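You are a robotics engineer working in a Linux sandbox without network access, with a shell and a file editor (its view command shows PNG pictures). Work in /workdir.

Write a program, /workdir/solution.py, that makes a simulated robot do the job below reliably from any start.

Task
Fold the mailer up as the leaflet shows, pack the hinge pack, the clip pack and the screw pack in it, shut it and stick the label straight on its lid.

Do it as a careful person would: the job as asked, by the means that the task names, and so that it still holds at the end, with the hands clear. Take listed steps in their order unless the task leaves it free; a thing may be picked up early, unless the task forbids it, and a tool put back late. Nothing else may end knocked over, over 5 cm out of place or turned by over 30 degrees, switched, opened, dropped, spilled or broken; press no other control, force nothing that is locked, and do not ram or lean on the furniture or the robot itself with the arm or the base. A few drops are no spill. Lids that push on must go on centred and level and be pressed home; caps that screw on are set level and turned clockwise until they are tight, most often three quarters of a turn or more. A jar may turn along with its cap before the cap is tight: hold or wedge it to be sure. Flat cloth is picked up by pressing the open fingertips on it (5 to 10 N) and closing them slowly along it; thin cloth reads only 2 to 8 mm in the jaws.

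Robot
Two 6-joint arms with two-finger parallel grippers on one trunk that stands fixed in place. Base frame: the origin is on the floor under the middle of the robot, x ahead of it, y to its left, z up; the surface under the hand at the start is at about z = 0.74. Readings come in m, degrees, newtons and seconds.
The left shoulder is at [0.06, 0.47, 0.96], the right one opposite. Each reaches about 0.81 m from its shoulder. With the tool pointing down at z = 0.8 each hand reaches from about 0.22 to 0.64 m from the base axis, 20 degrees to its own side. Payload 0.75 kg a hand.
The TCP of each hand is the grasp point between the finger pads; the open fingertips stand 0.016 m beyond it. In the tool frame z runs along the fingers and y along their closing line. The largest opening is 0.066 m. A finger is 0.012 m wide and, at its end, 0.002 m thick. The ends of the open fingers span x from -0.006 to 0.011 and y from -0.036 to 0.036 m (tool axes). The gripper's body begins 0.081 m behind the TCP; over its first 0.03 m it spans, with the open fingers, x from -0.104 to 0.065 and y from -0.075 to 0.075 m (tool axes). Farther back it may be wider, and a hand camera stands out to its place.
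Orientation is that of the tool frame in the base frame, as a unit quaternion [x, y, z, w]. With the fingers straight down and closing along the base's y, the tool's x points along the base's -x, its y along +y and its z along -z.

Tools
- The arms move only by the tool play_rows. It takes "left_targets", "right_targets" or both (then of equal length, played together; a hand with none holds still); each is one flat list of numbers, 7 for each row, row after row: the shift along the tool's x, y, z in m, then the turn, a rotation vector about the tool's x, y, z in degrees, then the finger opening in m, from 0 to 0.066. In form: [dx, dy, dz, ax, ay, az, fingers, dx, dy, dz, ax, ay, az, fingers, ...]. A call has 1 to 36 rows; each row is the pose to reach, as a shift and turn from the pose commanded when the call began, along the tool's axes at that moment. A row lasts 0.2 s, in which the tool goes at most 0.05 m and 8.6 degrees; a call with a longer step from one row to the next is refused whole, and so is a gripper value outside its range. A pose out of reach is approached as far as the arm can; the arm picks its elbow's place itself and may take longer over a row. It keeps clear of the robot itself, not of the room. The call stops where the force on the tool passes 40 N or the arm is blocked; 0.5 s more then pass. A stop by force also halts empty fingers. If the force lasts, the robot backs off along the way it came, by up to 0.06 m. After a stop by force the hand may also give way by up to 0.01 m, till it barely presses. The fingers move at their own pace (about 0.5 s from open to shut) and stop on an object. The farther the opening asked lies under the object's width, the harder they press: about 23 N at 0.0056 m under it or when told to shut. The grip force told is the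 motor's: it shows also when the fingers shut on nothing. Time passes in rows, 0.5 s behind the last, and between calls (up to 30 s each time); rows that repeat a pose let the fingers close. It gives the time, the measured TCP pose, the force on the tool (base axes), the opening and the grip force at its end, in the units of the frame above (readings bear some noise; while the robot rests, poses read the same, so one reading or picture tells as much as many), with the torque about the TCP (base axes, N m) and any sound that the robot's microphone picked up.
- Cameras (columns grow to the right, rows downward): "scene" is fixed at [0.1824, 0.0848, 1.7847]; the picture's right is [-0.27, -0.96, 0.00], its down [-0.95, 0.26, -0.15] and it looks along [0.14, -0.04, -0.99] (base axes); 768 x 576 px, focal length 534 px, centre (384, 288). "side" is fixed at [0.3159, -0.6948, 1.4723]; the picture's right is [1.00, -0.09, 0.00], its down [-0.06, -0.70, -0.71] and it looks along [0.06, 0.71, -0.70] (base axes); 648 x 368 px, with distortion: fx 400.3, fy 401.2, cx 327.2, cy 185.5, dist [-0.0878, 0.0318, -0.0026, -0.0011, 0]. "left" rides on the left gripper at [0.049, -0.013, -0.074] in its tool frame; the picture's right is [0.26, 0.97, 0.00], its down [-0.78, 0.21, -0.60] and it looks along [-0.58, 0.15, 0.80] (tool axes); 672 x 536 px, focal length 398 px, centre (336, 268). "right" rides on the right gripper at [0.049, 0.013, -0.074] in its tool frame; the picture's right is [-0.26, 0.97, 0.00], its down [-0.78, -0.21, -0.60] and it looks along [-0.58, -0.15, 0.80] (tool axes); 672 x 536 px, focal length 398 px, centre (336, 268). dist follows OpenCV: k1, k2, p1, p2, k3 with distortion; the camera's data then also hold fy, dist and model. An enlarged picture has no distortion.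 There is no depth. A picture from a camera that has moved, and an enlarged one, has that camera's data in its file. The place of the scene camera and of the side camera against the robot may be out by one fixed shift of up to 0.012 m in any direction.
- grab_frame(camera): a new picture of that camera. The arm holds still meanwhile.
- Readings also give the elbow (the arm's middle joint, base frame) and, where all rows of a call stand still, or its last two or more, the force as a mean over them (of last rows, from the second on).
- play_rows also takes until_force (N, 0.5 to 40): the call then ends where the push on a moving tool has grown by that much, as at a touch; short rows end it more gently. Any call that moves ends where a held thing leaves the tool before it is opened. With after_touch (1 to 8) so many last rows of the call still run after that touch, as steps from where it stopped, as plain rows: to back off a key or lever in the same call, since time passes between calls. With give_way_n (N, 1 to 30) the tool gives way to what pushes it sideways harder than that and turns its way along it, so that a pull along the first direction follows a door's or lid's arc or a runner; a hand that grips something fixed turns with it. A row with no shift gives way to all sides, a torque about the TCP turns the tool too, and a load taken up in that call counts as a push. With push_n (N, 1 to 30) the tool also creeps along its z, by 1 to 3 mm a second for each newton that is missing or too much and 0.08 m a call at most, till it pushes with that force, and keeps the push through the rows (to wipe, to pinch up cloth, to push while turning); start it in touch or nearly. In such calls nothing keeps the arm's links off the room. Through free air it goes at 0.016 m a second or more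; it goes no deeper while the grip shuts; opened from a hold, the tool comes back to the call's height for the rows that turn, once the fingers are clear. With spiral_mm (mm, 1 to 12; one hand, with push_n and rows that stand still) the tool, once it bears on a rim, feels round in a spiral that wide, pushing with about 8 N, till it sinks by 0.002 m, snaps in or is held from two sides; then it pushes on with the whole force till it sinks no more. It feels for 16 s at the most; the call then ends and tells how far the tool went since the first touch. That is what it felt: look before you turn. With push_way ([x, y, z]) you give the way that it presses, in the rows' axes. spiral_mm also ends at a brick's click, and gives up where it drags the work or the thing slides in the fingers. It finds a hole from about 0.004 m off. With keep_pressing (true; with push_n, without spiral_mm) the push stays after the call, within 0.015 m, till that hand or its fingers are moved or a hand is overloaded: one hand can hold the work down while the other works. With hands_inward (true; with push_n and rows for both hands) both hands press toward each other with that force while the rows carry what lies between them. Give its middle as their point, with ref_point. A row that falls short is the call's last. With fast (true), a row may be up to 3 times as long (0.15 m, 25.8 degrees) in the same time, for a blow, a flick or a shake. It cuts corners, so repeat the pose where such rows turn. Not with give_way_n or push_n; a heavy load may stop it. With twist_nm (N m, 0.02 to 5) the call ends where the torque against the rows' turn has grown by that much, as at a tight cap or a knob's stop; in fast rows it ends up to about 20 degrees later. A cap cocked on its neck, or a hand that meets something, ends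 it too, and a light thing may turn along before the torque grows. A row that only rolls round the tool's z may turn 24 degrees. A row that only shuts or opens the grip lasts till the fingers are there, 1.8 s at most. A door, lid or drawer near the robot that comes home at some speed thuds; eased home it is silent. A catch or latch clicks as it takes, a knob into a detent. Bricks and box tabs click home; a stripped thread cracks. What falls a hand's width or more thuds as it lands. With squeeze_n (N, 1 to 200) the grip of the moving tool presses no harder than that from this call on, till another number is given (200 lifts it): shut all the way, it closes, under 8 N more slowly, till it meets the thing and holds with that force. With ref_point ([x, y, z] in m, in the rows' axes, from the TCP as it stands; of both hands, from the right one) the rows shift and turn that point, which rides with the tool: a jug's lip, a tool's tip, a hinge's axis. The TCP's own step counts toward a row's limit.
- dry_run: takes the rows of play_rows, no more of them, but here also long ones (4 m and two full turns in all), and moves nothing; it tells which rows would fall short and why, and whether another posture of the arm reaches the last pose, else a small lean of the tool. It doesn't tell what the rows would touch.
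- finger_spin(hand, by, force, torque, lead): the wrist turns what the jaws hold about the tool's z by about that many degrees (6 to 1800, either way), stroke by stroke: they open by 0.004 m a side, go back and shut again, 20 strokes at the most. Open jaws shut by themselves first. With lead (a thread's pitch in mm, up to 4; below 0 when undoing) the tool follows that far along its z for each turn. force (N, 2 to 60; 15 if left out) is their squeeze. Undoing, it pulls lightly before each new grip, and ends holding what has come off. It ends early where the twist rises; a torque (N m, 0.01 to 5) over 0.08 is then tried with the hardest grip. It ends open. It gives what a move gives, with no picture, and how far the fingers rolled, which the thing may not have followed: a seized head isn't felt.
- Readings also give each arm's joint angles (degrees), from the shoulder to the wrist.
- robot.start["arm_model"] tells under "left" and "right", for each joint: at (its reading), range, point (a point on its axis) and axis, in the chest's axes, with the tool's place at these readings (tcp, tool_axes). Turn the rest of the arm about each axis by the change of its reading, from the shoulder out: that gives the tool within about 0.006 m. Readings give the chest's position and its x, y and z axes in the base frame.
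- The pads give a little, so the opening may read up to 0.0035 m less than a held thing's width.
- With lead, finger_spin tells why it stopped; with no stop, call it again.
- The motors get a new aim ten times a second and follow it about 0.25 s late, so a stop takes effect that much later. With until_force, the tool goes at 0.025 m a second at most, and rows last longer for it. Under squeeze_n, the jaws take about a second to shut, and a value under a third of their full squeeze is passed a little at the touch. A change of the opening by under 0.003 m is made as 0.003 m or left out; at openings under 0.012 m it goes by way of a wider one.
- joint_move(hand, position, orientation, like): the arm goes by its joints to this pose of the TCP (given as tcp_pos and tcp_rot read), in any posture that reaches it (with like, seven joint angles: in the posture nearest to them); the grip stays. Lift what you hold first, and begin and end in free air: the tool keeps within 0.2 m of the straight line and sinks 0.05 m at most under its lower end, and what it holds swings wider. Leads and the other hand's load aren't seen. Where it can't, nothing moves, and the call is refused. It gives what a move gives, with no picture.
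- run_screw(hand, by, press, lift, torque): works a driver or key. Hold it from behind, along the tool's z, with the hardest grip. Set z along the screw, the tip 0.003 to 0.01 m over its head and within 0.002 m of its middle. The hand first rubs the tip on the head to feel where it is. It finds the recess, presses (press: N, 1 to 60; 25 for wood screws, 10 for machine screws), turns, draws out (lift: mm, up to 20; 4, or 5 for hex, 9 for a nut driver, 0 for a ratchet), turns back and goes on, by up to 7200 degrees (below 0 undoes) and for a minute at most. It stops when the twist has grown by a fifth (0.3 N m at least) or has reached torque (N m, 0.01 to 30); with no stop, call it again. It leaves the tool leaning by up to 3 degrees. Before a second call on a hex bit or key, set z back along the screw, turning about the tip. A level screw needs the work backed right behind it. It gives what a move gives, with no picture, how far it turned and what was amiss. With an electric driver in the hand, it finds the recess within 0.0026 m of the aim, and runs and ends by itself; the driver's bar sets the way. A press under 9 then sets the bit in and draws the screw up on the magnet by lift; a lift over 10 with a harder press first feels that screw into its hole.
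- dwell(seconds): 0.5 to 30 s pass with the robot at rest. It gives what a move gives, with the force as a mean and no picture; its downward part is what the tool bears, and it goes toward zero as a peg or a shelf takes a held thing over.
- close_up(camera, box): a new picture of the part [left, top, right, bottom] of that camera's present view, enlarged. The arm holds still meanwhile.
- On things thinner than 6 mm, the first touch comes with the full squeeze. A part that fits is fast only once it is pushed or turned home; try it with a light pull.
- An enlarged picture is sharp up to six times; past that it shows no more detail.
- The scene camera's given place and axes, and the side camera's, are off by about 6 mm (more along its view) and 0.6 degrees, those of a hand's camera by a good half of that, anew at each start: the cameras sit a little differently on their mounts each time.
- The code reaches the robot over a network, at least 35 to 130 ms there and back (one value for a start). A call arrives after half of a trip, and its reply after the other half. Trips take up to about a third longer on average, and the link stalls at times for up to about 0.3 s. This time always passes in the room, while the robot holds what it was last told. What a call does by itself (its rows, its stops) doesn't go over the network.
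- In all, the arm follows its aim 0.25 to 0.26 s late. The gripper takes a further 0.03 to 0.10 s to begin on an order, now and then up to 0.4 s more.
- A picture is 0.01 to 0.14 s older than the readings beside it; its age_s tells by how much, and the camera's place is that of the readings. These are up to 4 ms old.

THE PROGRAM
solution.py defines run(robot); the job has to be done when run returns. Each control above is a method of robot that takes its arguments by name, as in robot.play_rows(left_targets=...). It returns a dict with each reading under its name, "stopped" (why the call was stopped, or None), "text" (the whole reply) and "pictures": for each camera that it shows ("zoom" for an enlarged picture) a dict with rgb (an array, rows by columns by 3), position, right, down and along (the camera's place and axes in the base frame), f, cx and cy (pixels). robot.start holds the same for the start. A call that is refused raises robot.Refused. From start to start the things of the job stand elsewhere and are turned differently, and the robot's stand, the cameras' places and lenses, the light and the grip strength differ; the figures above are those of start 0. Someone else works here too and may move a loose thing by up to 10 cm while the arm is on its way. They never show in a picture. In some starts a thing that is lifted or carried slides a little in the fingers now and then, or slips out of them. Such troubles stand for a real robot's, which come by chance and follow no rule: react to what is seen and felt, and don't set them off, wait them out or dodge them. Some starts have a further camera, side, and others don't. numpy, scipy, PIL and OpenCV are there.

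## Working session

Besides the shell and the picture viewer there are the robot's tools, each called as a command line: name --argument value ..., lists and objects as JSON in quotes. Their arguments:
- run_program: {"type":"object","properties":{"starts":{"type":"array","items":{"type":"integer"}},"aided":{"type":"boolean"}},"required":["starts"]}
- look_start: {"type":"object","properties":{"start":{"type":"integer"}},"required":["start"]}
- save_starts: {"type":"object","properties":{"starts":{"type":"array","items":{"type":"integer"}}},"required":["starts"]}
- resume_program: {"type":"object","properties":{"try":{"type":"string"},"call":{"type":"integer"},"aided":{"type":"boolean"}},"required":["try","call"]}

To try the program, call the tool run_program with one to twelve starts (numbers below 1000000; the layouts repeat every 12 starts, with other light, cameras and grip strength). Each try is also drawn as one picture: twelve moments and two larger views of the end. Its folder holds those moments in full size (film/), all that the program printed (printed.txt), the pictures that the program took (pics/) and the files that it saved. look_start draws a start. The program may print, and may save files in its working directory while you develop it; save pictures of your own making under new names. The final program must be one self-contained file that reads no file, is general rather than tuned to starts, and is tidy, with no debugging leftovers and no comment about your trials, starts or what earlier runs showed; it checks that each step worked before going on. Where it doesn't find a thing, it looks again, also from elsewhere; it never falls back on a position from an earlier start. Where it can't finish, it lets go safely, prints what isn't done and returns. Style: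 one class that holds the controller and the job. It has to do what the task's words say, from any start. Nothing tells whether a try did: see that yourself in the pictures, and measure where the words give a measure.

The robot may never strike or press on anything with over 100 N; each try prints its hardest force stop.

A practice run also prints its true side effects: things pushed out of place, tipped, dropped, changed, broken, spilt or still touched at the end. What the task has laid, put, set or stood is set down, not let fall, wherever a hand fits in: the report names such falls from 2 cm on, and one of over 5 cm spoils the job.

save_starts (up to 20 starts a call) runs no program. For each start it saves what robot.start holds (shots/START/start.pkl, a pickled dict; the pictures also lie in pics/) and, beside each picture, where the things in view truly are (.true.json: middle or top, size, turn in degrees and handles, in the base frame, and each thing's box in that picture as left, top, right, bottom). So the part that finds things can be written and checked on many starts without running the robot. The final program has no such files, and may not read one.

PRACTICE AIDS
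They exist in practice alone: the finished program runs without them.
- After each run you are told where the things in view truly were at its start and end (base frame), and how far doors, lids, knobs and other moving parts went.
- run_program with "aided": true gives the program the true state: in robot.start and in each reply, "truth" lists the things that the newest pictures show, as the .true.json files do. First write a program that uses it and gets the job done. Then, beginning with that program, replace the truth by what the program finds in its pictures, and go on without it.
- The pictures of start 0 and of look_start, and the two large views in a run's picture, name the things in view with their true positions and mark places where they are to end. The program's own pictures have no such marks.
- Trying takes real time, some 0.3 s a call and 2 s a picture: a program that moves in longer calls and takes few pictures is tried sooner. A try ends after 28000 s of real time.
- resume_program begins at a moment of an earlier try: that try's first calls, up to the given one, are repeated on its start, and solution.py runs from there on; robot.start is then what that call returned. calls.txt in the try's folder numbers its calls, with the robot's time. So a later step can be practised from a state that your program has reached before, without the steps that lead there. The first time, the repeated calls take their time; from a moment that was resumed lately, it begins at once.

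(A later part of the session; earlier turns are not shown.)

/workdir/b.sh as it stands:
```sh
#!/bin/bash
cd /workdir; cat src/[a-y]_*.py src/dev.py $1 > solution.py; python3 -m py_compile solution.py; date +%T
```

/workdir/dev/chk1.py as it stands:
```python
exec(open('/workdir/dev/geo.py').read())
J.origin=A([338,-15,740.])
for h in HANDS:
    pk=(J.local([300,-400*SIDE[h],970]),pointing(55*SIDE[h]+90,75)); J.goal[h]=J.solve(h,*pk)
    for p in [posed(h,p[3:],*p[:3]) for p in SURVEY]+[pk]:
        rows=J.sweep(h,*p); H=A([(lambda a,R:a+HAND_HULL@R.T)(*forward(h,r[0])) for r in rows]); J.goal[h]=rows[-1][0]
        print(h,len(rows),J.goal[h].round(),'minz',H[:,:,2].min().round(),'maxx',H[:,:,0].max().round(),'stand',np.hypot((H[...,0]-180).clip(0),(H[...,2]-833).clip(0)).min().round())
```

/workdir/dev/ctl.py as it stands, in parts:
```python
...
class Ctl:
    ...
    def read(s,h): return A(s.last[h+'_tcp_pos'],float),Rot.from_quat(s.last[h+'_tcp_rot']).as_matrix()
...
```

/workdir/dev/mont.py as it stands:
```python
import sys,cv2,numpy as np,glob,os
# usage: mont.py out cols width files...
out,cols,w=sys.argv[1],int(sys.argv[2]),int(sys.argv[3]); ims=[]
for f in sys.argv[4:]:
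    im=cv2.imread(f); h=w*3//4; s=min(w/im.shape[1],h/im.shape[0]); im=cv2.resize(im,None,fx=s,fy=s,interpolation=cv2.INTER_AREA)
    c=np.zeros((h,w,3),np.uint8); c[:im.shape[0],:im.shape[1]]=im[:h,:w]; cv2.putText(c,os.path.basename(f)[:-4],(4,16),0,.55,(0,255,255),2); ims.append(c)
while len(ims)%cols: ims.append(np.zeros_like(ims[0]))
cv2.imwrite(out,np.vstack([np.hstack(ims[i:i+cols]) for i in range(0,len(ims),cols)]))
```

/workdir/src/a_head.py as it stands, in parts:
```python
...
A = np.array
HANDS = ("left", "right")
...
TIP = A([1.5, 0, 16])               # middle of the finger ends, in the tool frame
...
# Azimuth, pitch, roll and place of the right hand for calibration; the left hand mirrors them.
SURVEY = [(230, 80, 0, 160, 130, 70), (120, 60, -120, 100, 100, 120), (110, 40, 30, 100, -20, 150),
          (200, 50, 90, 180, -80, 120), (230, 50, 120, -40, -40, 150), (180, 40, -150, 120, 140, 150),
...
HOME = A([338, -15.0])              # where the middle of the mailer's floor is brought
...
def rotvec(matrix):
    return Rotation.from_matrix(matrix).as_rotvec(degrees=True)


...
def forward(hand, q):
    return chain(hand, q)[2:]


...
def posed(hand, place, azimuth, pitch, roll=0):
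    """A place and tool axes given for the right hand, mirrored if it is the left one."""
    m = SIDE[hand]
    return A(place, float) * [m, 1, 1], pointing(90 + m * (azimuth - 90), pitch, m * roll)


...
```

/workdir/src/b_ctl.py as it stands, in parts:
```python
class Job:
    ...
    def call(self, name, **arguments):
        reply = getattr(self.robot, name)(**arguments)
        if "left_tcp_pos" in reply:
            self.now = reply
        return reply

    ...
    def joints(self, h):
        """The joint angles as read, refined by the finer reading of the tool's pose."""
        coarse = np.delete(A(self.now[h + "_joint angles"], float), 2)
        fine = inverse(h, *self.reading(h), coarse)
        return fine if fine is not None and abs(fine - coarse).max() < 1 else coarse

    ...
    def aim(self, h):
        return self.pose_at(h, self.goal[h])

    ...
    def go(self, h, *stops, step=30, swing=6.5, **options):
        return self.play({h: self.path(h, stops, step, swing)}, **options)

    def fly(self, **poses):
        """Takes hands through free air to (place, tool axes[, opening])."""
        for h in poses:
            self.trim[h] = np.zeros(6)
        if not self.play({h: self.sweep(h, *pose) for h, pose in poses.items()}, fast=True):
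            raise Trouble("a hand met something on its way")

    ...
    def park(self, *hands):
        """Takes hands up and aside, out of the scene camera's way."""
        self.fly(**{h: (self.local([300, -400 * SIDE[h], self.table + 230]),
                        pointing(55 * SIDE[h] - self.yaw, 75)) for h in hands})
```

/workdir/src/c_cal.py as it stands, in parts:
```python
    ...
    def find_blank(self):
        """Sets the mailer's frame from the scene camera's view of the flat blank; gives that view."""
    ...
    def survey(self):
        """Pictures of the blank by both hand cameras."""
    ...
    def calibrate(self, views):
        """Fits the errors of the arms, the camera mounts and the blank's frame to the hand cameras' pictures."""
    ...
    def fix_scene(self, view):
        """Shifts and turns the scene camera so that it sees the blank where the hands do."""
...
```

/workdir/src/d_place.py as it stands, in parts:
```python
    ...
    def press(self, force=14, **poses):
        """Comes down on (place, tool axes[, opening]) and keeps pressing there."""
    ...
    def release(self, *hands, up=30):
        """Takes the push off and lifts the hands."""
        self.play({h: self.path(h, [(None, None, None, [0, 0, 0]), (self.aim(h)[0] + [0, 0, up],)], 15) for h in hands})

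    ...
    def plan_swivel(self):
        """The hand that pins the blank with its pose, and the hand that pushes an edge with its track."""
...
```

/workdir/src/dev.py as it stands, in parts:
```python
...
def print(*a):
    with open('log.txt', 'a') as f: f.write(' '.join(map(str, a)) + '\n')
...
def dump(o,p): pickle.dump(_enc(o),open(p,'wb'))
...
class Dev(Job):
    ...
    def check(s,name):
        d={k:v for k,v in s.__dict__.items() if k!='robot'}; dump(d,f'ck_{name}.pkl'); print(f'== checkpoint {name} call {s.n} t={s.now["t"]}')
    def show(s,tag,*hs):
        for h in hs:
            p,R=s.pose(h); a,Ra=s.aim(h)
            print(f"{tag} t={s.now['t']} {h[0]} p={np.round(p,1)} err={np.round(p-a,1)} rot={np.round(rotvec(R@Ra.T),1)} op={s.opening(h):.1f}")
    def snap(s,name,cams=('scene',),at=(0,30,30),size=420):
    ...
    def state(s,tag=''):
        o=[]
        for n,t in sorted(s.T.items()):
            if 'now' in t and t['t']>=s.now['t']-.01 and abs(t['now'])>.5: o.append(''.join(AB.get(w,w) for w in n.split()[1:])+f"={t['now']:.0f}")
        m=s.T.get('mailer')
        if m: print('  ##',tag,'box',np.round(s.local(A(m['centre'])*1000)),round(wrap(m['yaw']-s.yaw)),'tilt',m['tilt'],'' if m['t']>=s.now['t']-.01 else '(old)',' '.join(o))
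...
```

```bash
cd /workdir && python3 - <<'E'
s=open('src/a_head.py').read()
a=s.index('SURVEY = '); b=s.index('HOME = ')
s=s[:a]+'''SURVEY = [(230, 80, 0, 160, 140, 70), (200, 50, 0, -40, 100, 110), (110, 60, -120, 180, -20, 150),
          (160, 80, 30, 160, -60, 80), (160, 40, 150, 220, -20, 150), (220, 40, 150, 140, 20, 150),
          (140, 50, 120, -80, 160, 110), (110, 50, 0, 40, 20, 110)]
'''+s[b:]
open('src/a_head.py','w').write(s)
E
python3 dev/chk1.py
cat > dev/e9.py <<'E'
def main(robot):
    j=Dev(robot); j.park(*HANDS); j.find_blank(); views=j.survey(); v=j.find_blank(); dump((views,j.origin,j.yaw,j.T),'views1.pkl')
    print(j.calibrate(views),[round(float(np.median(e)),2) for e in j.fit_error if len(e)]); j.fix_scene(v); j.state('cal')
    for h in HANDS: print('   ',j.zero[h],j.shift[h],j.wrist[h],j.mount[h])
    j.check('cal')
    pinner,pin,pusher,track,tool=j.plan_swivel(); print(pinner,pin[0],pusher,track,tool[:,2])
    j.press(5,**{pinner:pin,pusher:(track[0],tool)}); j.show('down',*HANDS); j.snap('down',(pusher,))
    z=j.aim(pusher)[0]-track[0]
    for p in track[1:]:
        j.go(pusher,(p+z,),step=12); j.show('push',*HANDS); j.snap('push',(pusher,))
    j.release(*HANDS); j.park(*HANDS); j.find_blank(); print(j.origin,j.yaw)
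E
./b.sh dev/e9.py
```

```text
left 7 [  34.   46.   64.   10.   73. -109.] minz 810.0 maxx 558.0 stand 180.0
left 4 [ 43.  58.  43.  40.  67. -79.] minz 811.0 maxx 557.0 stand 226.0
left 6 [ 60.   2. 125. -35.  34. -54.] minz 847.0 maxx 522.0 stand 103.0
left 7 [ 55.  15. 118.   4.  38.  11.] minz 817.0 maxx 372.0 stand 66.0
left 8 [ 28.  -3. 145.  95.  31.  24.] minz 816.0 maxx 390.0 stand 68.0
left 5 [28. 31. 91. 50. 78. 28.] minz 877.0 maxx 520.0 stand 105.0
left 6 [ 53.  56.  46.  -3.  38. 124.] minz 813.0 maxx 549.0 stand 179.0
left 7 [ 67.  28.  99. -54.  36.  87.] minz 822.0 maxx 520.0 stand 85.0
left 10 [  7. -26. 131.  12.  66. -52.] minz 860.0 maxx 458.0 stand 108.0
right 7 [  31.   42.   71.   10.   70. -112.] minz 810.0 maxx 556.0 stand 178.0
right 4 [ 41.  52.  54.  42.  65. -85.] minz 811.0 maxx 556.0 stand 226.0
right 6 [ 57.  -2. 130. -35.  32. -56.] minz 847.0 maxx 520.0 stand 103.0
right 7 [ 52.  11. 123.   5.  36.   8.] minz 817.0 maxx 372.0 stand 66.0
right 8 [ 21.  -5. 147.  90.  35.  23.] minz 816.0 maxx 392.0 stand 68.0
right 5 [25. 29. 95. 49. 79. 25.] minz 877.0 maxx 520.0 stand 105.0
right 7 [ 51.  50.  59.  -1.  32. 121.] minz 813.0 maxx 546.0 stand 176.0
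right 7 [ 65.  24. 107. -57.  33.  91.] minz 822.0 maxx 519.0 stand 85.0
right 10 [  7. -26. 131.  12.  66. -52.] minz 859.0 maxx 450.0 stand 106.0
06:10:40
```

run_program --starts '[0,4]' --aided true

```text
start 0: the program ran to its end; ended at 79 s after 76 calls; force stops 0; side effects: none; picture: runs/018_start0/film.png
truly, at the start (base frame, m): mailer middle [0.317, 0.055, 0.741], turned -78.0 degrees; hinge pack middle [0.272, 0.342, 0.748], turned -142.0 degrees; mailer inside top [0.321, 0.055, 0.743], turned -78.0 degrees; clip pack middle [0.572, 0.273, 0.748], turned -105.0 degrees; screw pack middle [0.392, 0.307, 0.748], turned 17.0 degrees; label middle [0.462, -0.352, 0.815], turned -79.0 degrees; mailer right outer wall middle [0.343, -0.069, 0.741], turned to -0.0 degrees (shut 90.0, open 0.0); mailer right wall top middle [0.35, -0.099, 0.741], turned to 0.0 degrees (shut 90.0, open 0.0); mailer left back ear middle [0.371, 0.187, 0.741], turned to 0.0 degrees (shut 90.0, open 0.0); mailer right back ear middle [0.42, -0.045, 0.741], turned to 0.0 degrees (shut 90.0, open 0.0); mailer left lid wing middle [0.454, 0.193, 0.741], turned to 0.0 degrees (shut 90.0, open 0.0); mailer right inner wall middle [0.356, -0.128, 0.741], turned to 0.0 degrees (shut 90.0, open 0.0); mailer right front ear middle [0.263, -0.078, 0.741], turned to -0.0 degrees (shut 90.0, open 0.0); mailer left inner wall middle [0.278, 0.238, 0.741], turned to 0.0 degrees (shut 90.0, open 0.0); mailer left wall top middle [0.284, 0.208, 0.741], turned to 0.0 degrees (shut 90.0, open 0.0); mailer left outer wall middle [0.291, 0.178, 0.741], turned to -0.0 degrees (shut 90.0, open 0.0)
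truly, at the end (base frame, m): mailer middle [0.317, 0.055, 0.741], turned -78.0 degrees; hinge pack middle [0.272, 0.342, 0.748], turned -142.0 degrees; mailer inside top [0.321, 0.055, 0.743], turned -78.0 degrees; clip pack middle [0.572, 0.273, 0.748], turned -105.0 degrees; screw pack middle [0.392, 0.307, 0.748], turned 17.0 degrees; label middle [0.462, -0.352, 0.815], turned -79.0 degrees; mailer left inner wall middle [0.278, 0.238, 0.741], turned to 0.0 degrees (shut 90.0, open 0.0); label feeder middle [0.501, -0.344, 0.777], turned -79.0 degrees; mailer left wall top middle [0.284, 0.208, 0.741], turned to 0.0 degrees (shut 90.0, open 0.0); mailer left outer wall middle [0.291, 0.178, 0.741], turned to -0.0 degrees (shut 90.0, open 0.0); mailer left back ear middle [0.371, 0.187, 0.741], turned to 0.0 degrees (shut 90.0, open 0.0); mailer left front ear middle [0.214, 0.154, 0.741], turned to -0.0 degrees (shut 90.0, open 0.0); mailer left lid wing middle [0.454, 0.193, 0.741], turned to 0.0 degrees (shut 90.0, open 0.0); mailer right inner wall middle [0.356, -0.128, 0.741], turned to 0.0 degrees (shut 90.0, open 0.0); mailer right wall top middle [0.35, -0.099, 0.741], turned to 0.0 degrees (shut 90.0, open 0.0); mailer right front ear middle [0.263, -0.078, 0.741], turned to -0.0 degrees (shut 90.0, open 0.0)
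truly, parts that move: mailer right outer wall turns from 90 (shut) to 0 (open) degrees: -0 at the start, -0 to -0 on the way, -0 at the end; mailer right wall top turns from 90 (shut) to 0 (open) degrees: 0 at the start, 0 to 0 on the way, 0 at the end; mailer left back ear turns from 90 (shut) to 0 (open) degrees: 0 at the start, 0 to 0 on the way, 0 at the end; mailer right back ear turns from 90 (shut) to 0 (open) degrees: 0 at the start, 0 to 0 on the way, 0 at the end; mailer left lid wing turns from 90 (shut) to 0 (open) degrees: 0 at the start, 0 to 0 on the way, 0 at the end; mailer right inner wall turns from 90 (shut) to 0 (open) degrees: 0 at the start, 0 to 0 on the way, 0 at the end; mailer right front ear turns from 90 (shut) to 0 (open) degrees: -0 at the start, -0 to -0 on the way, -0 at the end; mailer left inner wall turns from 90 (shut) to 0 (open) degrees: 0 at the start, 0 to 0 on the way, 0 at the end

start 4: the program ran to its end; ended at 65 s after 56 calls; force stops 0; side effects: none; picture: runs/018_start4/film.png
truly, at the start (base frame, m): mailer middle [0.445, 0.052, 0.741], turned 132.0 degrees; hinge pack middle [0.326, 0.297, 0.748], turned 48.0 degrees; mailer inside top [0.442, 0.049, 0.743], turned 132.0 degrees; clip pack middle [0.466, 0.257, 0.748], turned -32.0 degrees; screw pack middle [0.52, 0.369, 0.748], turned -151.0 degrees; label middle [0.499, -0.4, 0.815], turned -89.0 degrees; mailer right inner wall middle [0.32, 0.191, 0.741], turned to 0.0 degrees (shut 90.0, open 0.0); mailer right wall top middle [0.34, 0.169, 0.741], turned to 0.0 degrees (shut 90.0, open 0.0); mailer lid middle [0.324, -0.056, 0.741], turned to -0.0 degrees (shut 90.0, open 0.0); mailer right outer wall middle [0.361, 0.146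, 0.741], turned to -0.0 degrees (shut 90.0, open 0.0); mailer back wall middle [0.384, -0.002, 0.741], turned to -0.0 degrees (shut 90.0, open 0.0); mailer right front ear middle [0.425, 0.194, 0.741], turned to -0.0 degrees (shut 90.0, open 0.0); mailer left lid wing middle [0.395, -0.136, 0.741], turned to 0.0 degrees (shut 90.0, open 0.0); mailer tuck flap middle [0.268, -0.107, 0.741], turned to -0.0 degrees (shut 90.0, open 0.0); mailer left back ear middle [0.464, -0.09, 0.741], turned to 0.0 degrees (shut 90.0, open 0.0); mailer right lid wing middle [0.252, 0.023, 0.741], turned to 0.0 degrees (shut 90.0, open 0.0)
truly, at the end (base frame, m): mailer middle [0.445, 0.052, 0.741], turned 132.0 degrees; hinge pack middle [0.326, 0.297, 0.748], turned 48.0 degrees; mailer inside top [0.442, 0.049, 0.743], turned 132.0 degrees; clip pack middle [0.466, 0.257, 0.748], turned -32.0 degrees; screw pack middle [0.52, 0.369, 0.748], turned -151.0 degrees; label middle [0.499, -0.4, 0.815], turned -89.0 degrees; mailer left lid wing middle [0.395, -0.136, 0.741], turned to 0.0 degrees (shut 90.0, open 0.0); mailer lid middle [0.324, -0.056, 0.741], turned to -0.0 degrees (shut 90.0, open 0.0); mailer back wall middle [0.384, -0.002, 0.741], turned to -0.0 degrees (shut 90.0, open 0.0); mailer tuck flap middle [0.268, -0.107, 0.741], turned to -0.0 degrees (shut 90.0, open 0.0); mailer left back ear middle [0.464, -0.09, 0.741], turned to 0.0 degrees (shut 90.0, open 0.0); mailer right lid wing middle [0.252, 0.023, 0.741], turned to 0.0 degrees (shut 90.0, open 0.0); mailer right back ear middle [0.306, 0.087, 0.741], turned to 0.0 degrees (shut 90.0, open 0.0); mailer left outer wall middle [0.529, -0.042, 0.741], turned to -0.0 degrees (shut 90.0, open 0.0); mailer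 right outer wall middle [0.361, 0.146, 0.741], turned to -0.0 degrees (shut 90.0, open 0.0); mailer left wall top middle [0.549, -0.065, 0.741], turned to 0.0 degrees (shut 90.0, open 0.0)
truly, parts that move: mailer right inner wall turns from 90 (shut) to 0 (open) degrees: 0 at the start, 0 to 0 on the way, 0 at the end; mailer right wall top turns from 90 (shut) to 0 (open) degrees: 0 at the start, 0 to 0 on the way, 0 at the end; mailer lid turns from 90 (shut) to 0 (open) degrees: -0 at the start, -0 to -0 on the way, -0 at the end; mailer right outer wall turns from 90 (shut) to 0 (open) degrees: -0 at the start, -0 to -0 on the way, -0 at the end; mailer back wall turns from 90 (shut) to 0 (open) degrees: -0 at the start, -0 to -0 on the way, -0 at the end; mailer right front ear turns from 90 (shut) to 0 (open) degrees: -0 at the start, -0 to -0 on the way, -0 at the end; mailer left lid wing turns from 90 (shut) to 0 (open) degrees: 0 at the start, 0 to 0 on the way, 0 at the end; mailer tuck flap turns from 90 (shut) to 0 (open) degrees: -0 at the start, -0 to -0 on the way, -0 at the end
```

```bash
cd /workdir && cat runs/018_start0/log.txt runs/018_start4/log.txt; python3 dev/mont.py tmp/a.png 4 400 runs/018_start0/s0[1-4]*.png runs/018_start4/s0[1-4]*.png
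```

```text
True [0.27, 0.2, 0.39, 0.64, 0.26, 0.3, 0.67, 0.15, 0.31, 0.3, 0.21, 0.26, 0.14, 0.28, 0.52, 0.26]
  ## cal box [-0. -8.  2.] 0 tilt 0  
    [ 0.74  0.38 -0.02 -3.68 -1.99 -4.24] [-1.38 -0.55  1.26] [ 1.43  0.46  1.21  0.01 -0.13  0.  ] [-2.34  1.29  2.57  0.03 -0.3   0.28]
    [ 0.17  0.48 -0.32  0.69 -2.78  0.77] [-0.94 -1.33  1.15] [ 2.6  -2.61 -0.31  0.15 -0.15  0.  ] [-3.68  6.63  0.81 -0.08 -0.01 -0.1 ]
== checkpoint cal call 55 t=57.3
right [ 40. 180.   3.] left [[-188.     68.      0.  ]
 [-188.     53.      0.  ]
 [-182.64   43.82    0.  ]
 [-176.91   34.87    0.  ]
 [-170.82   26.16    0.  ]
 [-164.39   17.7     0.  ]
 [-157.61    9.52    0.  ]
 [-150.5     1.61    0.  ]] [ 0.03  0.01 -1.  ]
down t=68.2 l p=[-183.4   70.1    3.8] err=[4.6 2.1 3.8] rot=[ 0.9 -0.6 -0.5] op=0.0
down t=68.2 r p=[ 33.4 177.3   8.9] err=[-6.6 -2.7  5.9] rot=[ 0.4 -0.2  0.9] op=0.0
  ## down box [-0. -8.  2.] 0 tilt 0  
push t=69.3 l p=[-187.    57.6    4.6] err=[1.  4.6 4.6] rot=[ 0.6 -0.4 -0.2] op=0.0
push t=69.3 r p=[ 32.7 176.8   8.8] err=[-7.3 -3.2  5.8] rot=[ 0.2 -0.   0.9] op=0.0
  ## push box [-0. -8.  2.] 0 tilt 0  
push t=70.2 l p=[-181.4   47.3    5. ] err=[1.2 3.5 5. ] rot=[ 0.6 -0.3 -0.2] op=0.0
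push t=70.2 r p=[ 32.7 176.9   8.6] err=[-7.3 -3.1  5.6] rot=[ 0.2 -0.   0.9] op=0.0
  ## push box [-0. -8.  2.] 0 tilt 0  
push t=71.2 l p=[-175.    37.8    4.9] err=[1.9 3.  4.9] rot=[ 0.6 -0.4 -0.2] op=0.0
push t=71.2 r p=[ 32.8 176.9   8.5] err=[-7.2 -3.1  5.5] rot=[ 0.2 -0.   0.9] op=0.0
  ## push box [-0. -8.  2.] 0 tilt 0  
push t=72.1 l p=[-169.6   29.5    5.1] err=[1.2 3.3 5.1] rot=[ 0.7 -0.3 -0.1] op=0.0
push t=72.1 r p=[ 32.8 176.9   8.4] err=[-7.2 -3.1  5.4] rot=[ 0.2 -0.   0.9] op=0.0
  ## push box [-0. -8.  2.] 0 tilt 0  
push t=73.0 l p=[-161.8   21.7    6. ] err=[2.5 4.  6. ] rot=[ 0.9 -0.5 -0.1] op=0.0
push t=73.0 r p=[ 33.  176.9   8.2] err=[-7.  -3.1  5.2] rot=[ 0.2 -0.1  0.9] op=0.0
  ## push box [-0. -8.  2.] 0 tilt 0  
push t=73.9 l p=[-155.8   14.5    5.1] err=[1.8 5.  5.1] rot=[ 1.  -0.1 -0. ] op=0.0
push t=73.9 r p=[ 33.1 176.9   8.1] err=[-6.9 -3.1  5.1] rot=[ 0.2 -0.   0.8] op=0.0
  ## push box [-0. -8.  2.] 0 tilt 0  
push t=74.9 l p=[-148.3    5.7    4.2] err=[2.2 4.1 4.2] rot=[ 0.9 -0.3  0.1] op=0.0
push t=74.9 r p=[ 33.1 176.9   8. ] err=[-6.9 -3.1  5. ] rot=[ 0.2 -0.   0.8] op=0.0
  ## push box [-0. -8.  2.] 0 tilt 0  
[324.78  56.54 739.4 ] -77.5472287084753
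True [0.4, 0.65, 0.27, 0.43, 0.24, 0.47, 0.4, 0.17, 0.27, 0.22, 0.29, 0.39, 0.43, 0.29, 0.25, 0.37]
  ## cal box [ 2. -3.  1.] 1 tilt 0  
    [-0.33  0.14 -0.29  2.34 -0.36 -2.11] [0.25 0.18 0.63] [ 1.8  -0.45  0.46 -0.07 -0.16  0.  ] [ 4.1  -2.45 -6.43  0.03 -0.04 -0.01]
    [ 0.19  0.16 -0.15 -2.16  1.75  2.89] [ 2.03  1.81 -0.98] [ 0.36  1.5   0.09 -0.04 -0.1   0.  ] [ 1.25 -3.14 -0.38  0.27  0.05  0.26]
== checkpoint cal call 55 t=55.5
left [  0. 160.   3.] right [[-117.86  214.52    0.  ]
 [-112.98  200.34    0.  ]
 [-116.45  188.81    0.  ]
 [-118.75  177.      0.  ]
 [-119.86  165.02    0.  ]
 [-119.76  152.99    0.  ]
 [-118.45  141.02    0.  ]
 [-115.95  129.25    0.  ]
 [-112.29  117.79    0.  ]
 [-107.5   106.75    0.  ]] [ 0.01 -0.03 -1.  ]
TEXT 56 64.9 left hand out of reach, approached as far as the arm can: row 11 (row 11: the arm would meet the other arm; short by 0.016 m and 0.0 degrees)
PLAY FAILED 56 ['left', 'right']
Traceback (most recent call last):
  File "solution.py", line 761, in run
    try: main(robot)
         ~~~~^^^^^^^
  File "solution.py", line 769, in main
    j.press(5,**{pinner:pin,pusher:(track[0],tool)}); j.show('down',*HANDS); j.snap('down',(pusher,))
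    ~~~~~~~^^^^^^^^^^^^^^^^^^^^^^^^^^^^^^^^^^^^^^^^^
  File "solution.py", line 608, in press
    self.fly(**{h: (p[0] + [0, 0, 30], p[1], p[2] if len(p) > 2 else 0) for h, p in poses.items()})
    ~~~~~~~~^^^^^^^^^^^^^^^^^^^^^^^^^^^^^^^^^^^^^^^^^^^^^^^^^^^^^^^^^^^^^^^^^^^^^^^^^^^^^^^^^^^^^^^
  File "solution.py", line 383, in fly
    raise Trouble("a hand met something on its way")
<run_path>.Trouble: a hand met something on its way
[ WARN:0@0.062] global loadsave.cpp:275 findDecoder imread_('runs/018_start4/s0[1-4]*.png'): can't open/read file: check file path/integrity
Traceback (most recent call last):
  File "/workdir/dev/mont.py", line 5, in <module>
    im=cv2.imread(f); h=w*3//4; s=min(w/im.shape[1],h/im.shape[0]); im=cv2.resize(im,None,fx=s,fy=s,interpolation=cv2.INTER_AREA)
                                        ^^^^^^^^
AttributeError: 'NoneType' object has no attribute 'shape'
```

View /workdir/tmp/a.png

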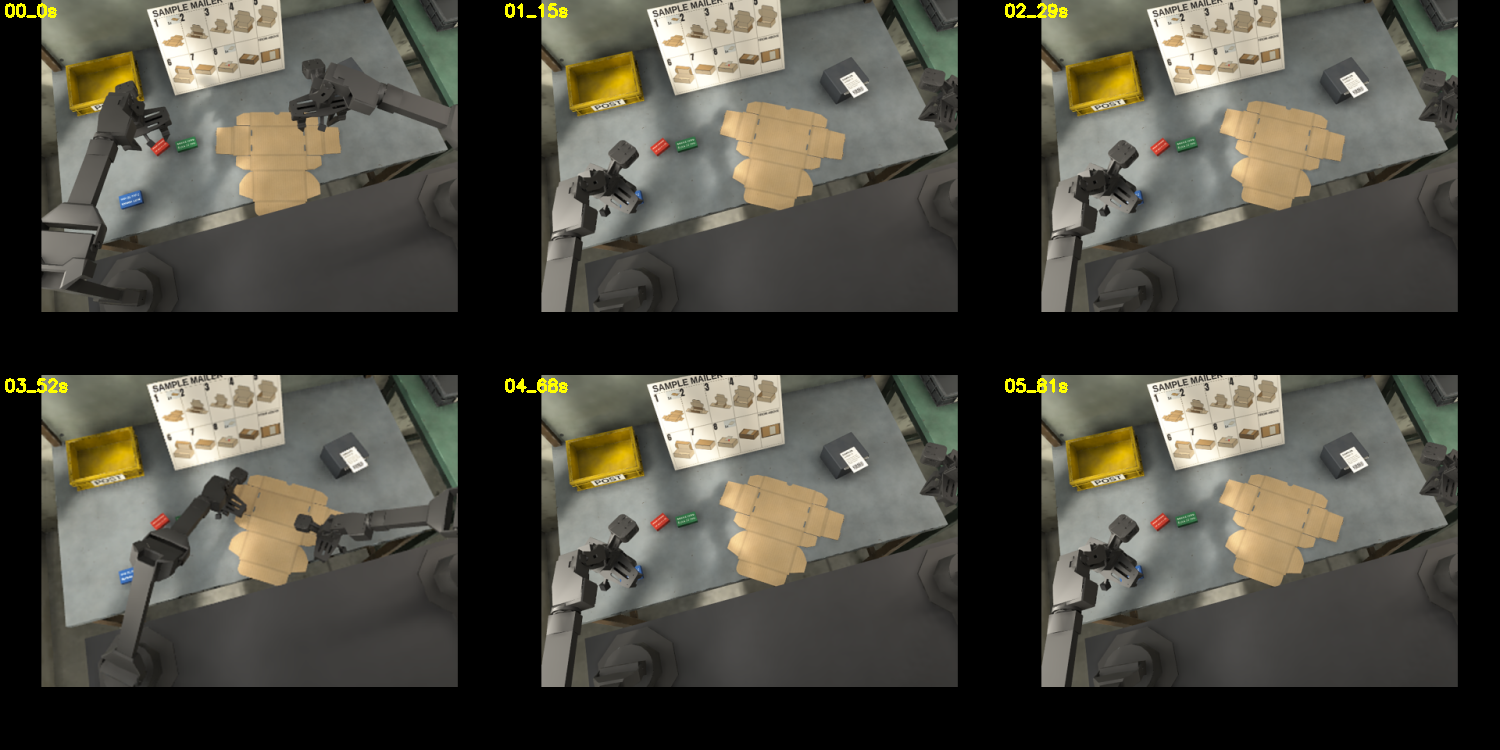

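```bash
cd /workdir && python3 dev/mont.py tmp/a.png 3 450 runs/018_start0/s0[1-3]*.png; grep -n "play_rows" runs/018_start0/calls.txt | tail -14 | cut -c1-250
```

```text
47:47 50.1 s play_rows
50:50 53.5 s play_rows
53:53 57.3 s play_rows
56:56 66.4 s play_rows
57:57 68.2 s play_rows
59:59 69.3 s play_rows
61:61 70.2 s play_rows
63:63 71.2 s play_rows
65:65 72.1 s play_rows
67:67 73.0 s play_rows
69:69 73.9 s play_rows
71:71 74.9 s play_rows
73:73 76.4 s play_rows
74:74 79.0 s play_rows
```

View /workdir/tmp/a.png

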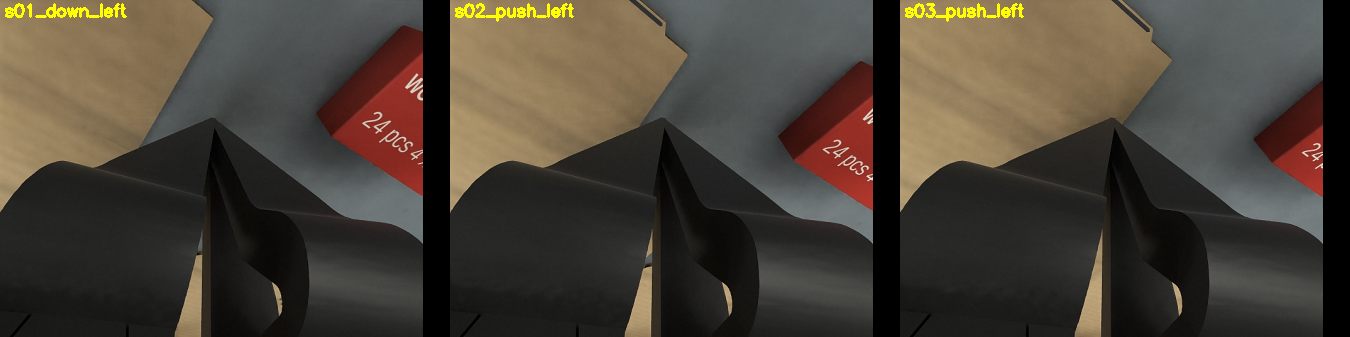

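```bash
cd /workdir && cat > dev/e10.py <<'E'
def main(robot):
    j=Dev(robot); j.origin=A([*HOME,740.]); j.park(*HANDS); rng=np.random.default_rng(1); D=[]
    def raw(qs):
        t={}
        for h,Q in qs.items():
            o,ax=j.sent[h]; o=o-ax@TIP; t[h+'_targets']=[]
            for q in Q:
                p,T=j.sent[h]=forward(h,q); t[h+'_targets']+=[*map(float,(p-T@TIP-o)@ax/1000),*map(float,rotvec(ax.T@T)),0.03]
        j.call('play_rows',**t)
    for pl,az,pi,ro in [((130,170,100),180,70,90),((110,120,110),205,45,0),((110,0,100),190,80,0),((200,-50,100),120,85,30),((215,60,100),180,85,90),((120,200,100),150,40,0),((120,60,200),180,80,0),((260,20,120),100,70,-60)]:
        P={h:posed(h,pl,az,pi,ro) for h in HANDS}
        j.fly(**P); q0={h:j.goal[h].copy() for h in HANDS}
        for k in range(2):
            d=rng.choice([-1,1],6)*A([1.5,1.5,1.5,2,2,2])
            raw({h:[q0[h]+d*u for u in (.5,1)] for h in HANDS})
            for sg,n in ((-1,4),(1,4)):
                raw({h:[q0[h]-sg*d+2*sg*d*u for u in np.arange(1,n+1)/n] for h in HANDS}); r={h:[j.joints(h)] for h in HANDS}
                if k:
                    j.call('dwell',seconds=3)
                    for h in HANDS: r[h].append(j.joints(h))
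                for h in HANDS: D.append((h,q0[h]+sg*d,np.sign(sg*d),r[h]))
    dump(D,'fric.pkl')
E
./b.sh dev/e10.py
```

```text
06:12:40
```

run_program --starts '[0,4,11,17]'

```text
start 0: the program ran to its end; ended at 135 s after 73 calls; force stops 0; side effects: none; picture: runs/019_start0/film.png
truly, at the start (base frame, m): mailer middle [0.317, 0.055, 0.741], turned -78.0 degrees; hinge pack middle [0.272, 0.342, 0.748], turned -142.0 degrees; mailer inside top [0.321, 0.055, 0.743], turned -78.0 degrees; clip pack middle [0.572, 0.273, 0.748], turned -105.0 degrees; screw pack middle [0.392, 0.307, 0.748], turned 17.0 degrees; label middle [0.462, -0.352, 0.815], turned -79.0 degrees; mailer right outer wall middle [0.343, -0.069, 0.741], turned to -0.0 degrees (shut 90.0, open 0.0); mailer right wall top middle [0.35, -0.099, 0.741], turned to 0.0 degrees (shut 90.0, open 0.0); mailer left back ear middle [0.371, 0.187, 0.741], turned to 0.0 degrees (shut 90.0, open 0.0); mailer right back ear middle [0.42, -0.045, 0.741], turned to 0.0 degrees (shut 90.0, open 0.0); mailer left lid wing middle [0.454, 0.193, 0.741], turned to 0.0 degrees (shut 90.0, open 0.0); mailer right inner wall middle [0.356, -0.128, 0.741], turned to 0.0 degrees (shut 90.0, open 0.0); mailer right front ear middle [0.263, -0.078, 0.741], turned to -0.0 degrees (shut 90.0, open 0.0); mailer left inner wall middle [0.278, 0.238, 0.741], turned to 0.0 degrees (shut 90.0, open 0.0); mailer left wall top middle [0.284, 0.208, 0.741], turned to 0.0 degrees (shut 90.0, open 0.0); mailer left outer wall middle [0.291, 0.178, 0.741], turned to -0.0 degrees (shut 90.0, open 0.0)
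truly, at the end (base frame, m): mailer middle [0.317, 0.055, 0.741], turned -78.0 degrees; hinge pack middle [0.272, 0.342, 0.748], turned -142.0 degrees; mailer inside top [0.321, 0.055, 0.743], turned -78.0 degrees; clip pack middle [0.572, 0.273, 0.748], turned -105.0 degrees; screw pack middle [0.392, 0.307, 0.748], turned 17.0 degrees; label middle [0.462, -0.352, 0.815], turned -79.0 degrees; mailer left inner wall middle [0.278, 0.238, 0.741], turned to 0.0 degrees (shut 90.0, open 0.0); mailer left wall top middle [0.284, 0.208, 0.741], turned to 0.0 degrees (shut 90.0, open 0.0); mailer left back ear middle [0.371, 0.187, 0.741], turned to 0.0 degrees (shut 90.0, open 0.0); mailer left outer wall middle [0.291, 0.178, 0.741], turned to -0.0 degrees (shut 90.0, open 0.0); mailer left lid wing middle [0.454, 0.193, 0.741], turned to 0.0 degrees (shut 90.0, open 0.0); mailer right inner wall middle [0.356, -0.128, 0.741], turned to 0.0 degrees (shut 90.0, open 0.0); mailer left front ear middle [0.214, 0.154, 0.741], turned to -0.0 degrees (shut 90.0, open 0.0); label feeder middle [0.501, -0.344, 0.777], turned -79.0 degrees; mailer right wall top middle [0.35, -0.099, 0.741], turned to 0.0 degrees (shut 90.0, open 0.0); mailer back wall middle [0.397, 0.072, 0.741], turned to -0.0 degrees (shut 90.0, open 0.0)
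truly, parts that move: mailer right outer wall turns from 90 (shut) to 0 (open) degrees: -0 at the start, -0 to -0 on the way, -0 at the end; mailer right wall top turns from 90 (shut) to 0 (open) degrees: 0 at the start, 0 to 0 on the way, 0 at the end; mailer left back ear turns from 90 (shut) to 0 (open) degrees: 0 at the start, 0 to 0 on the way, 0 at the end; mailer right back ear turns from 90 (shut) to 0 (open) degrees: 0 at the start, 0 to 0 on the way, 0 at the end; mailer left lid wing turns from 90 (shut) to 0 (open) degrees: 0 at the start, 0 to 0 on the way, 0 at the end; mailer right inner wall turns from 90 (shut) to 0 (open) degrees: 0 at the start, 0 to 0 on the way, 0 at the end; mailer right front ear turns from 90 (shut) to 0 (open) degrees: -0 at the start, -0 to -0 on the way, -0 at the end; mailer left inner wall turns from 90 (shut) to 0 (open) degrees: 0 at the start, 0 to 0 on the way, 0 at the end

start 4: the program ran to its end; ended at 133 s after 73 calls; force stops 0; side effects: none; picture: runs/019_start4/film.png
truly, at the start (base frame, m): mailer middle [0.445, 0.052, 0.741], turned 132.0 degrees; hinge pack middle [0.326, 0.297, 0.748], turned 48.0 degrees; mailer inside top [0.442, 0.049, 0.743], turned 132.0 degrees; clip pack middle [0.466, 0.257, 0.748], turned -32.0 degrees; screw pack middle [0.52, 0.369, 0.748], turned -151.0 degrees; label middle [0.499, -0.4, 0.815], turned -89.0 degrees; mailer right inner wall middle [0.32, 0.191, 0.741], turned to 0.0 degrees (shut 90.0, open 0.0); mailer right wall top middle [0.34, 0.169, 0.741], turned to 0.0 degrees (shut 90.0, open 0.0); mailer lid middle [0.324, -0.056, 0.741], turned to -0.0 degrees (shut 90.0, open 0.0); mailer right outer wall middle [0.361,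 0.146, 0.741], turned to -0.0 degrees (shut 90.0, open 0.0); mailer back wall middle [0.384, -0.002, 0.741], turned to -0.0 degrees (shut 90.0, open 0.0); mailer right front ear middle [0.425, 0.194, 0.741], turned to -0.0 degrees (shut 90.0, open 0.0); mailer left lid wing middle [0.395, -0.136, 0.741], turned to 0.0 degrees (shut 90.0, open 0.0); mailer tuck flap middle [0.268, -0.107, 0.741], turned to -0.0 degrees (shut 90.0, open 0.0); mailer left back ear middle [0.464, -0.09, 0.741], turned to 0.0 degrees (shut 90.0, open 0.0); mailer right lid wing middle [0.252, 0.023, 0.741], turned to 0.0 degrees (shut 90.0, open 0.0)
truly, at the end (base frame, m): mailer middle [0.445, 0.052, 0.741], turned 132.0 degrees; hinge pack middle [0.326, 0.297, 0.748], turned 48.0 degrees; mailer inside top [0.442, 0.049, 0.743], turned 132.0 degrees; clip pack middle [0.466, 0.257, 0.748], turned -32.0 degrees; screw pack middle [0.52, 0.369, 0.748], turned -151.0 degrees; label middle [0.499, -0.4, 0.815], turned -89.0 degrees; mailer right inner wall middle [0.32, 0.191, 0.741], turned to 0.0 degrees (shut 90.0, open 0.0); mailer right wall top middle [0.34, 0.169, 0.741], turned to 0.0 degrees (shut 90.0, open 0.0); mailer right outer wall middle [0.361, 0.146, 0.741], turned to -0.0 degrees (shut 90.0, open 0.0); mailer right front ear middle [0.425, 0.194, 0.741], turned to -0.0 degrees (shut 90.0, open 0.0); mailer left lid wing middle [0.395, -0.136, 0.741], turned to 0.0 degrees (shut 90.0, open 0.0); mailer right back ear middle [0.306, 0.087, 0.741], turned to 0.0 degrees (shut 90.0, open 0.0); mailer tuck flap middle [0.268, -0.107, 0.741], turned to -0.0 degrees (shut 90.0, open 0.0); label feeder middle [0.539, -0.399, 0.777], turned -89.0 degrees; mailer front wall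 middle [0.505, 0.106, 0.741], turned to 0.0 degrees (shut 90.0, open 0.0); mailer lid middle [0.324, -0.056, 0.741], turned to -0.0 degrees (shut 90.0, open 0.0)
truly, parts that move: mailer right inner wall turns from 90 (shut) to 0 (open) degrees: 0 at the start, 0 to 0 on the way, 0 at the end; mailer right wall top turns from 90 (shut) to 0 (open) degrees: 0 at the start, 0 to 0 on the way, 0 at the end; mailer lid turns from 90 (shut) to 0 (open) degrees: -0 at the start, -0 to -0 on the way, -0 at the end; mailer right outer wall turns from 90 (shut) to 0 (open) degrees: -0 at the start, -0 to -0 on the way, -0 at the end; mailer back wall turns from 90 (shut) to 0 (open) degrees: -0 at the start, -0 to -0 on the way, -0 at the end; mailer right front ear turns from 90 (shut) to 0 (open) degrees: -0 at the start, -0 to -0 on the way, -0 at the end; mailer left lid wing turns from 90 (shut) to 0 (open) degrees: 0 at the start, 0 to 0 on the way, 0 at the end; mailer tuck flap turns from 90 (shut) to 0 (open) degrees: -0 at the start, -0 to -0 on the way, -0 at the end

start 11: the program ran to its end; ended at 134 s after 73 calls; force stops 0; side effects: none; picture: runs/019_start11/film.png
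truly, at the start (base frame, m): mailer middle [0.342, 0.01, 0.741], turned -81.0 degrees; hinge pack middle [0.405, 0.233, 0.748], turned 148.0 degrees; mailer inside top [0.346, 0.011, 0.743], turned -81.0 degrees; clip pack middle [0.309, 0.279, 0.748], turned -5.0 degrees; screw pack middle [0.574, 0.427, 0.748], turned 124.0 degrees; label middle [0.455, -0.428, 0.815], turned -66.0 degrees; mailer left back ear middle [0.403, 0.14, 0.741], turned to 0.0 degrees (shut 90.0, open 0.0); mailer left inner wall middle [0.313, 0.195, 0.741], turned to 0.0 degrees (shut 90.0, open 0.0); mailer left lid wing middle [0.486, 0.141, 0.741], turned to 0.0 degrees (shut 90.0, open 0.0); mailer right outer wall middle [0.362, -0.114, 0.741], turned to -0.0 degrees (shut 90.0, open 0.0); mailer left wall top middle [0.317, 0.165, 0.741], turned to 0.0 degrees (shut 90.0, open 0.0); mailer right wall top middle [0.367, -0.145, 0.741], turned to 0.0 degrees (shut 90.0, open 0.0); mailer right front ear middle [0.282, -0.12, 0.741], turned to -0.0 degrees (shut 90.0, open 0.0); mailer right inner wall middle [0.371, -0.175, 0.741], turned to 0.0 degrees (shut 90.0, open 0.0); mailer left outer wall middle [0.322, 0.134, 0.741], turned to -0.0 degrees (shut 90.0, open 0.0); mailer right back ear middle [0.44, -0.095, 0.741], turned to 0.0 degrees (shut 90.0, open 0.0)
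truly, at the end (base frame, m): mailer middle [0.342, 0.01, 0.741], turned -81.0 degrees; hinge pack middle [0.405, 0.233, 0.748], turned 148.0 degrees; mailer inside top [0.346, 0.011, 0.743], turned -81.0 degrees; clip pack middle [0.309, 0.279, 0.748], turned -5.0 degrees; screw pack middle [0.574, 0.427, 0.748], turned 124.0 degrees; label middle [0.455, -0.428, 0.815], turned -66.0 degrees; mailer left inner wall middle [0.313, 0.195, 0.741], turned to 0.0 degrees (shut 90.0, open 0.0); mailer left wall top middle [0.317, 0.165, 0.741], turned to 0.0 degrees (shut 90.0, open 0.0); mailer left outer wall middle [0.322, 0.134, 0.741], turned to -0.0 degrees (shut 90.0, open 0.0); mailer right inner wall middle [0.371, -0.175, 0.741], turned to 0.0 degrees (shut 90.0, open 0.0); mailer left back ear middle [0.403, 0.14, 0.741], turned to 0.0 degrees (shut 90.0, open 0.0); mailer right wall top middle [0.367, -0.145, 0.741], turned to 0.0 degrees (shut 90.0, open 0.0); mailer left front ear middle [0.244, 0.114, 0.741], turned to -0.0 degrees (shut 90.0, open 0.0); mailer right outer wall middle [0.362, -0.114, 0.741], turned to -0.0 degrees (shut 90.0, open 0.0); mailer right front ear middle [0.282, -0.12, 0.741], turned to -0.0 degrees (shut 90.0, open 0.0); label feeder middle [0.492, -0.411, 0.777], turned -66.0 degrees
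truly, parts that move: mailer left back ear turns from 90 (shut) to 0 (open) degrees: 0 at the start, 0 to 0 on the way, 0 at the end; mailer left inner wall turns from 90 (shut) to 0 (open) degrees: 0 at the start, 0 to 0 on the way, 0 at the end; mailer left lid wing turns from 90 (shut) to 0 (open) degrees: 0 at the start, 0 to 0 on the way, 0 at the end; mailer right outer wall turns from 90 (shut) to 0 (open) degrees: -0 at the start, -0 to -0 on the way, -0 at the end; mailer left wall top turns from 90 (shut) to 0 (open) degrees: 0 at the start, 0 to 0 on the way, 0 at the end; mailer right wall top turns from 90 (shut) to 0 (open) degrees: 0 at the start, 0 to 0 on the way, 0 at the end; mailer right front ear turns from 90 (shut) to 0 (open) degrees: -0 at the start, -0 to -0 on the way, -0 at the end; mailer right inner wall turns from 90 (shut) to 0 (open) degrees: 0 at the start, 0 to 0 on the way, 0 at the end

start 17: the program ran to its end; ended at 140 s after 73 calls; force stops 0; side effects: none; picture: runs/019_start17/film.png
truly, at the start (base frame, m): mailer middle [0.425, -0.042, 0.741], turned 75.0 degrees; hinge pack middle [0.348, 0.477, 0.748], turned 92.0 degrees; mailer inside top [0.421, -0.041, 0.743], turned 75.0 degrees; clip pack middle [0.49, 0.266, 0.748], turned -87.0 degrees; screw pack middle [0.505, 0.356, 0.748], turned -62.0 degrees; label middle [0.528, -0.341, 0.815], turned -76.0 degrees; mailer left back ear middle [0.317, -0.136, 0.741], turned to 0.0 degrees (shut 90.0, open 0.0); mailer back wall middle [0.346, -0.021, 0.741], turned to -0.0 degrees (shut 90.0, open 0.0); mailer right back ear middle [0.378, 0.093, 0.741], turned to 0.0 degrees (shut 90.0, open 0.0); mailer right lid wing middle [0.296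, 0.103, 0.741], turned to 0.0 degrees (shut 90.0, open 0.0); mailer left outer wall middle [0.393, -0.164, 0.741], turned to -0.0 degrees (shut 90.0, open 0.0); mailer right inner wall middle [0.474, 0.139, 0.741], turned to 0.0 degrees (shut 90.0, open 0.0); mailer left lid wing middle [0.241, -0.104, 0.741], turned to 0.0 degrees (shut 90.0, open 0.0); mailer left wall top middle [0.385, -0.194, 0.741], turned to 0.0 degrees (shut 90.0, open 0.0); mailer right wall top middle [0.466, 0.109, 0.741], turned to 0.0 degrees (shut 90.0, open 0.0); mailer lid middle [0.269, 0.0, 0.741], turned to -0.0 degrees (shut 90.0, open 0.0)
truly, at the end (base frame, m): mailer middle [0.425, -0.042, 0.741], turned 75.0 degrees; hinge pack middle [0.348, 0.477, 0.748], turned 92.0 degrees; mailer inside top [0.421, -0.041, 0.743], turned 75.0 degrees; clip pack middle [0.49, 0.266, 0.748], turned -87.0 degrees; screw pack middle [0.505, 0.356, 0.748], turned -62.0 degrees; label middle [0.528, -0.341, 0.815], turned -76.0 degrees; mailer left inner wall middle [0.377, -0.223, 0.741], turned to 0.0 degrees (shut 90.0, open 0.0); mailer left wall top middle [0.385, -0.194, 0.741], turned to 0.0 degrees (shut 90.0, open 0.0); mailer left outer wall middle [0.393, -0.164, 0.741], turned to -0.0 degrees (shut 90.0, open 0.0); mailer left back ear middle [0.317, -0.136, 0.741], turned to 0.0 degrees (shut 90.0, open 0.0); mailer right lid wing middle [0.296, 0.103, 0.741], turned to 0.0 degrees (shut 90.0, open 0.0); mailer right back ear middle [0.378, 0.093, 0.741], turned to 0.0 degrees (shut 90.0, open 0.0); mailer left front ear middle [0.472, -0.177, 0.741], turned to -0.0 degrees (shut 90.0, open 0.0); mailer right inner wall middle [0.474, 0.139, 0.741], turned to 0.0 degrees (shut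 90.0, open 0.0); mailer right wall top middle [0.466, 0.109, 0.741], turned to 0.0 degrees (shut 90.0, open 0.0); mailer left lid wing middle [0.241, -0.104, 0.741], turned to 0.0 degrees (shut 90.0, open 0.0)
truly, parts that move: mailer left back ear turns from 90 (shut) to 0 (open) degrees: 0 at the start, 0 to 0 on the way, 0 at the end; mailer back wall turns from 90 (shut) to 0 (open) degrees: -0 at the start, -0 to -0 on the way, -0 at the end; mailer right back ear turns from 90 (shut) to 0 (open) degrees: 0 at the start, 0 to 0 on the way, 0 at the end; mailer right lid wing turns from 90 (shut) to 0 (open) degrees: 0 at the start, 0 to 0 on the way, 0 at the end; mailer left outer wall turns from 90 (shut) to 0 (open) degrees: -0 at the start, -0 to -0 on the way, -0 at the end; mailer right inner wall turns from 90 (shut) to 0 (open) degrees: 0 at the start, 0 to 0 on the way, 0 at the end; mailer left lid wing turns from 90 (shut) to 0 (open) degrees: 0 at the start, 0 to 0 on the way, 0 at the end; mailer left wall top turns from 90 (shut) to 0 (open) degrees: 0 at the start, 0 to 0 on the way, 0 at the end
```

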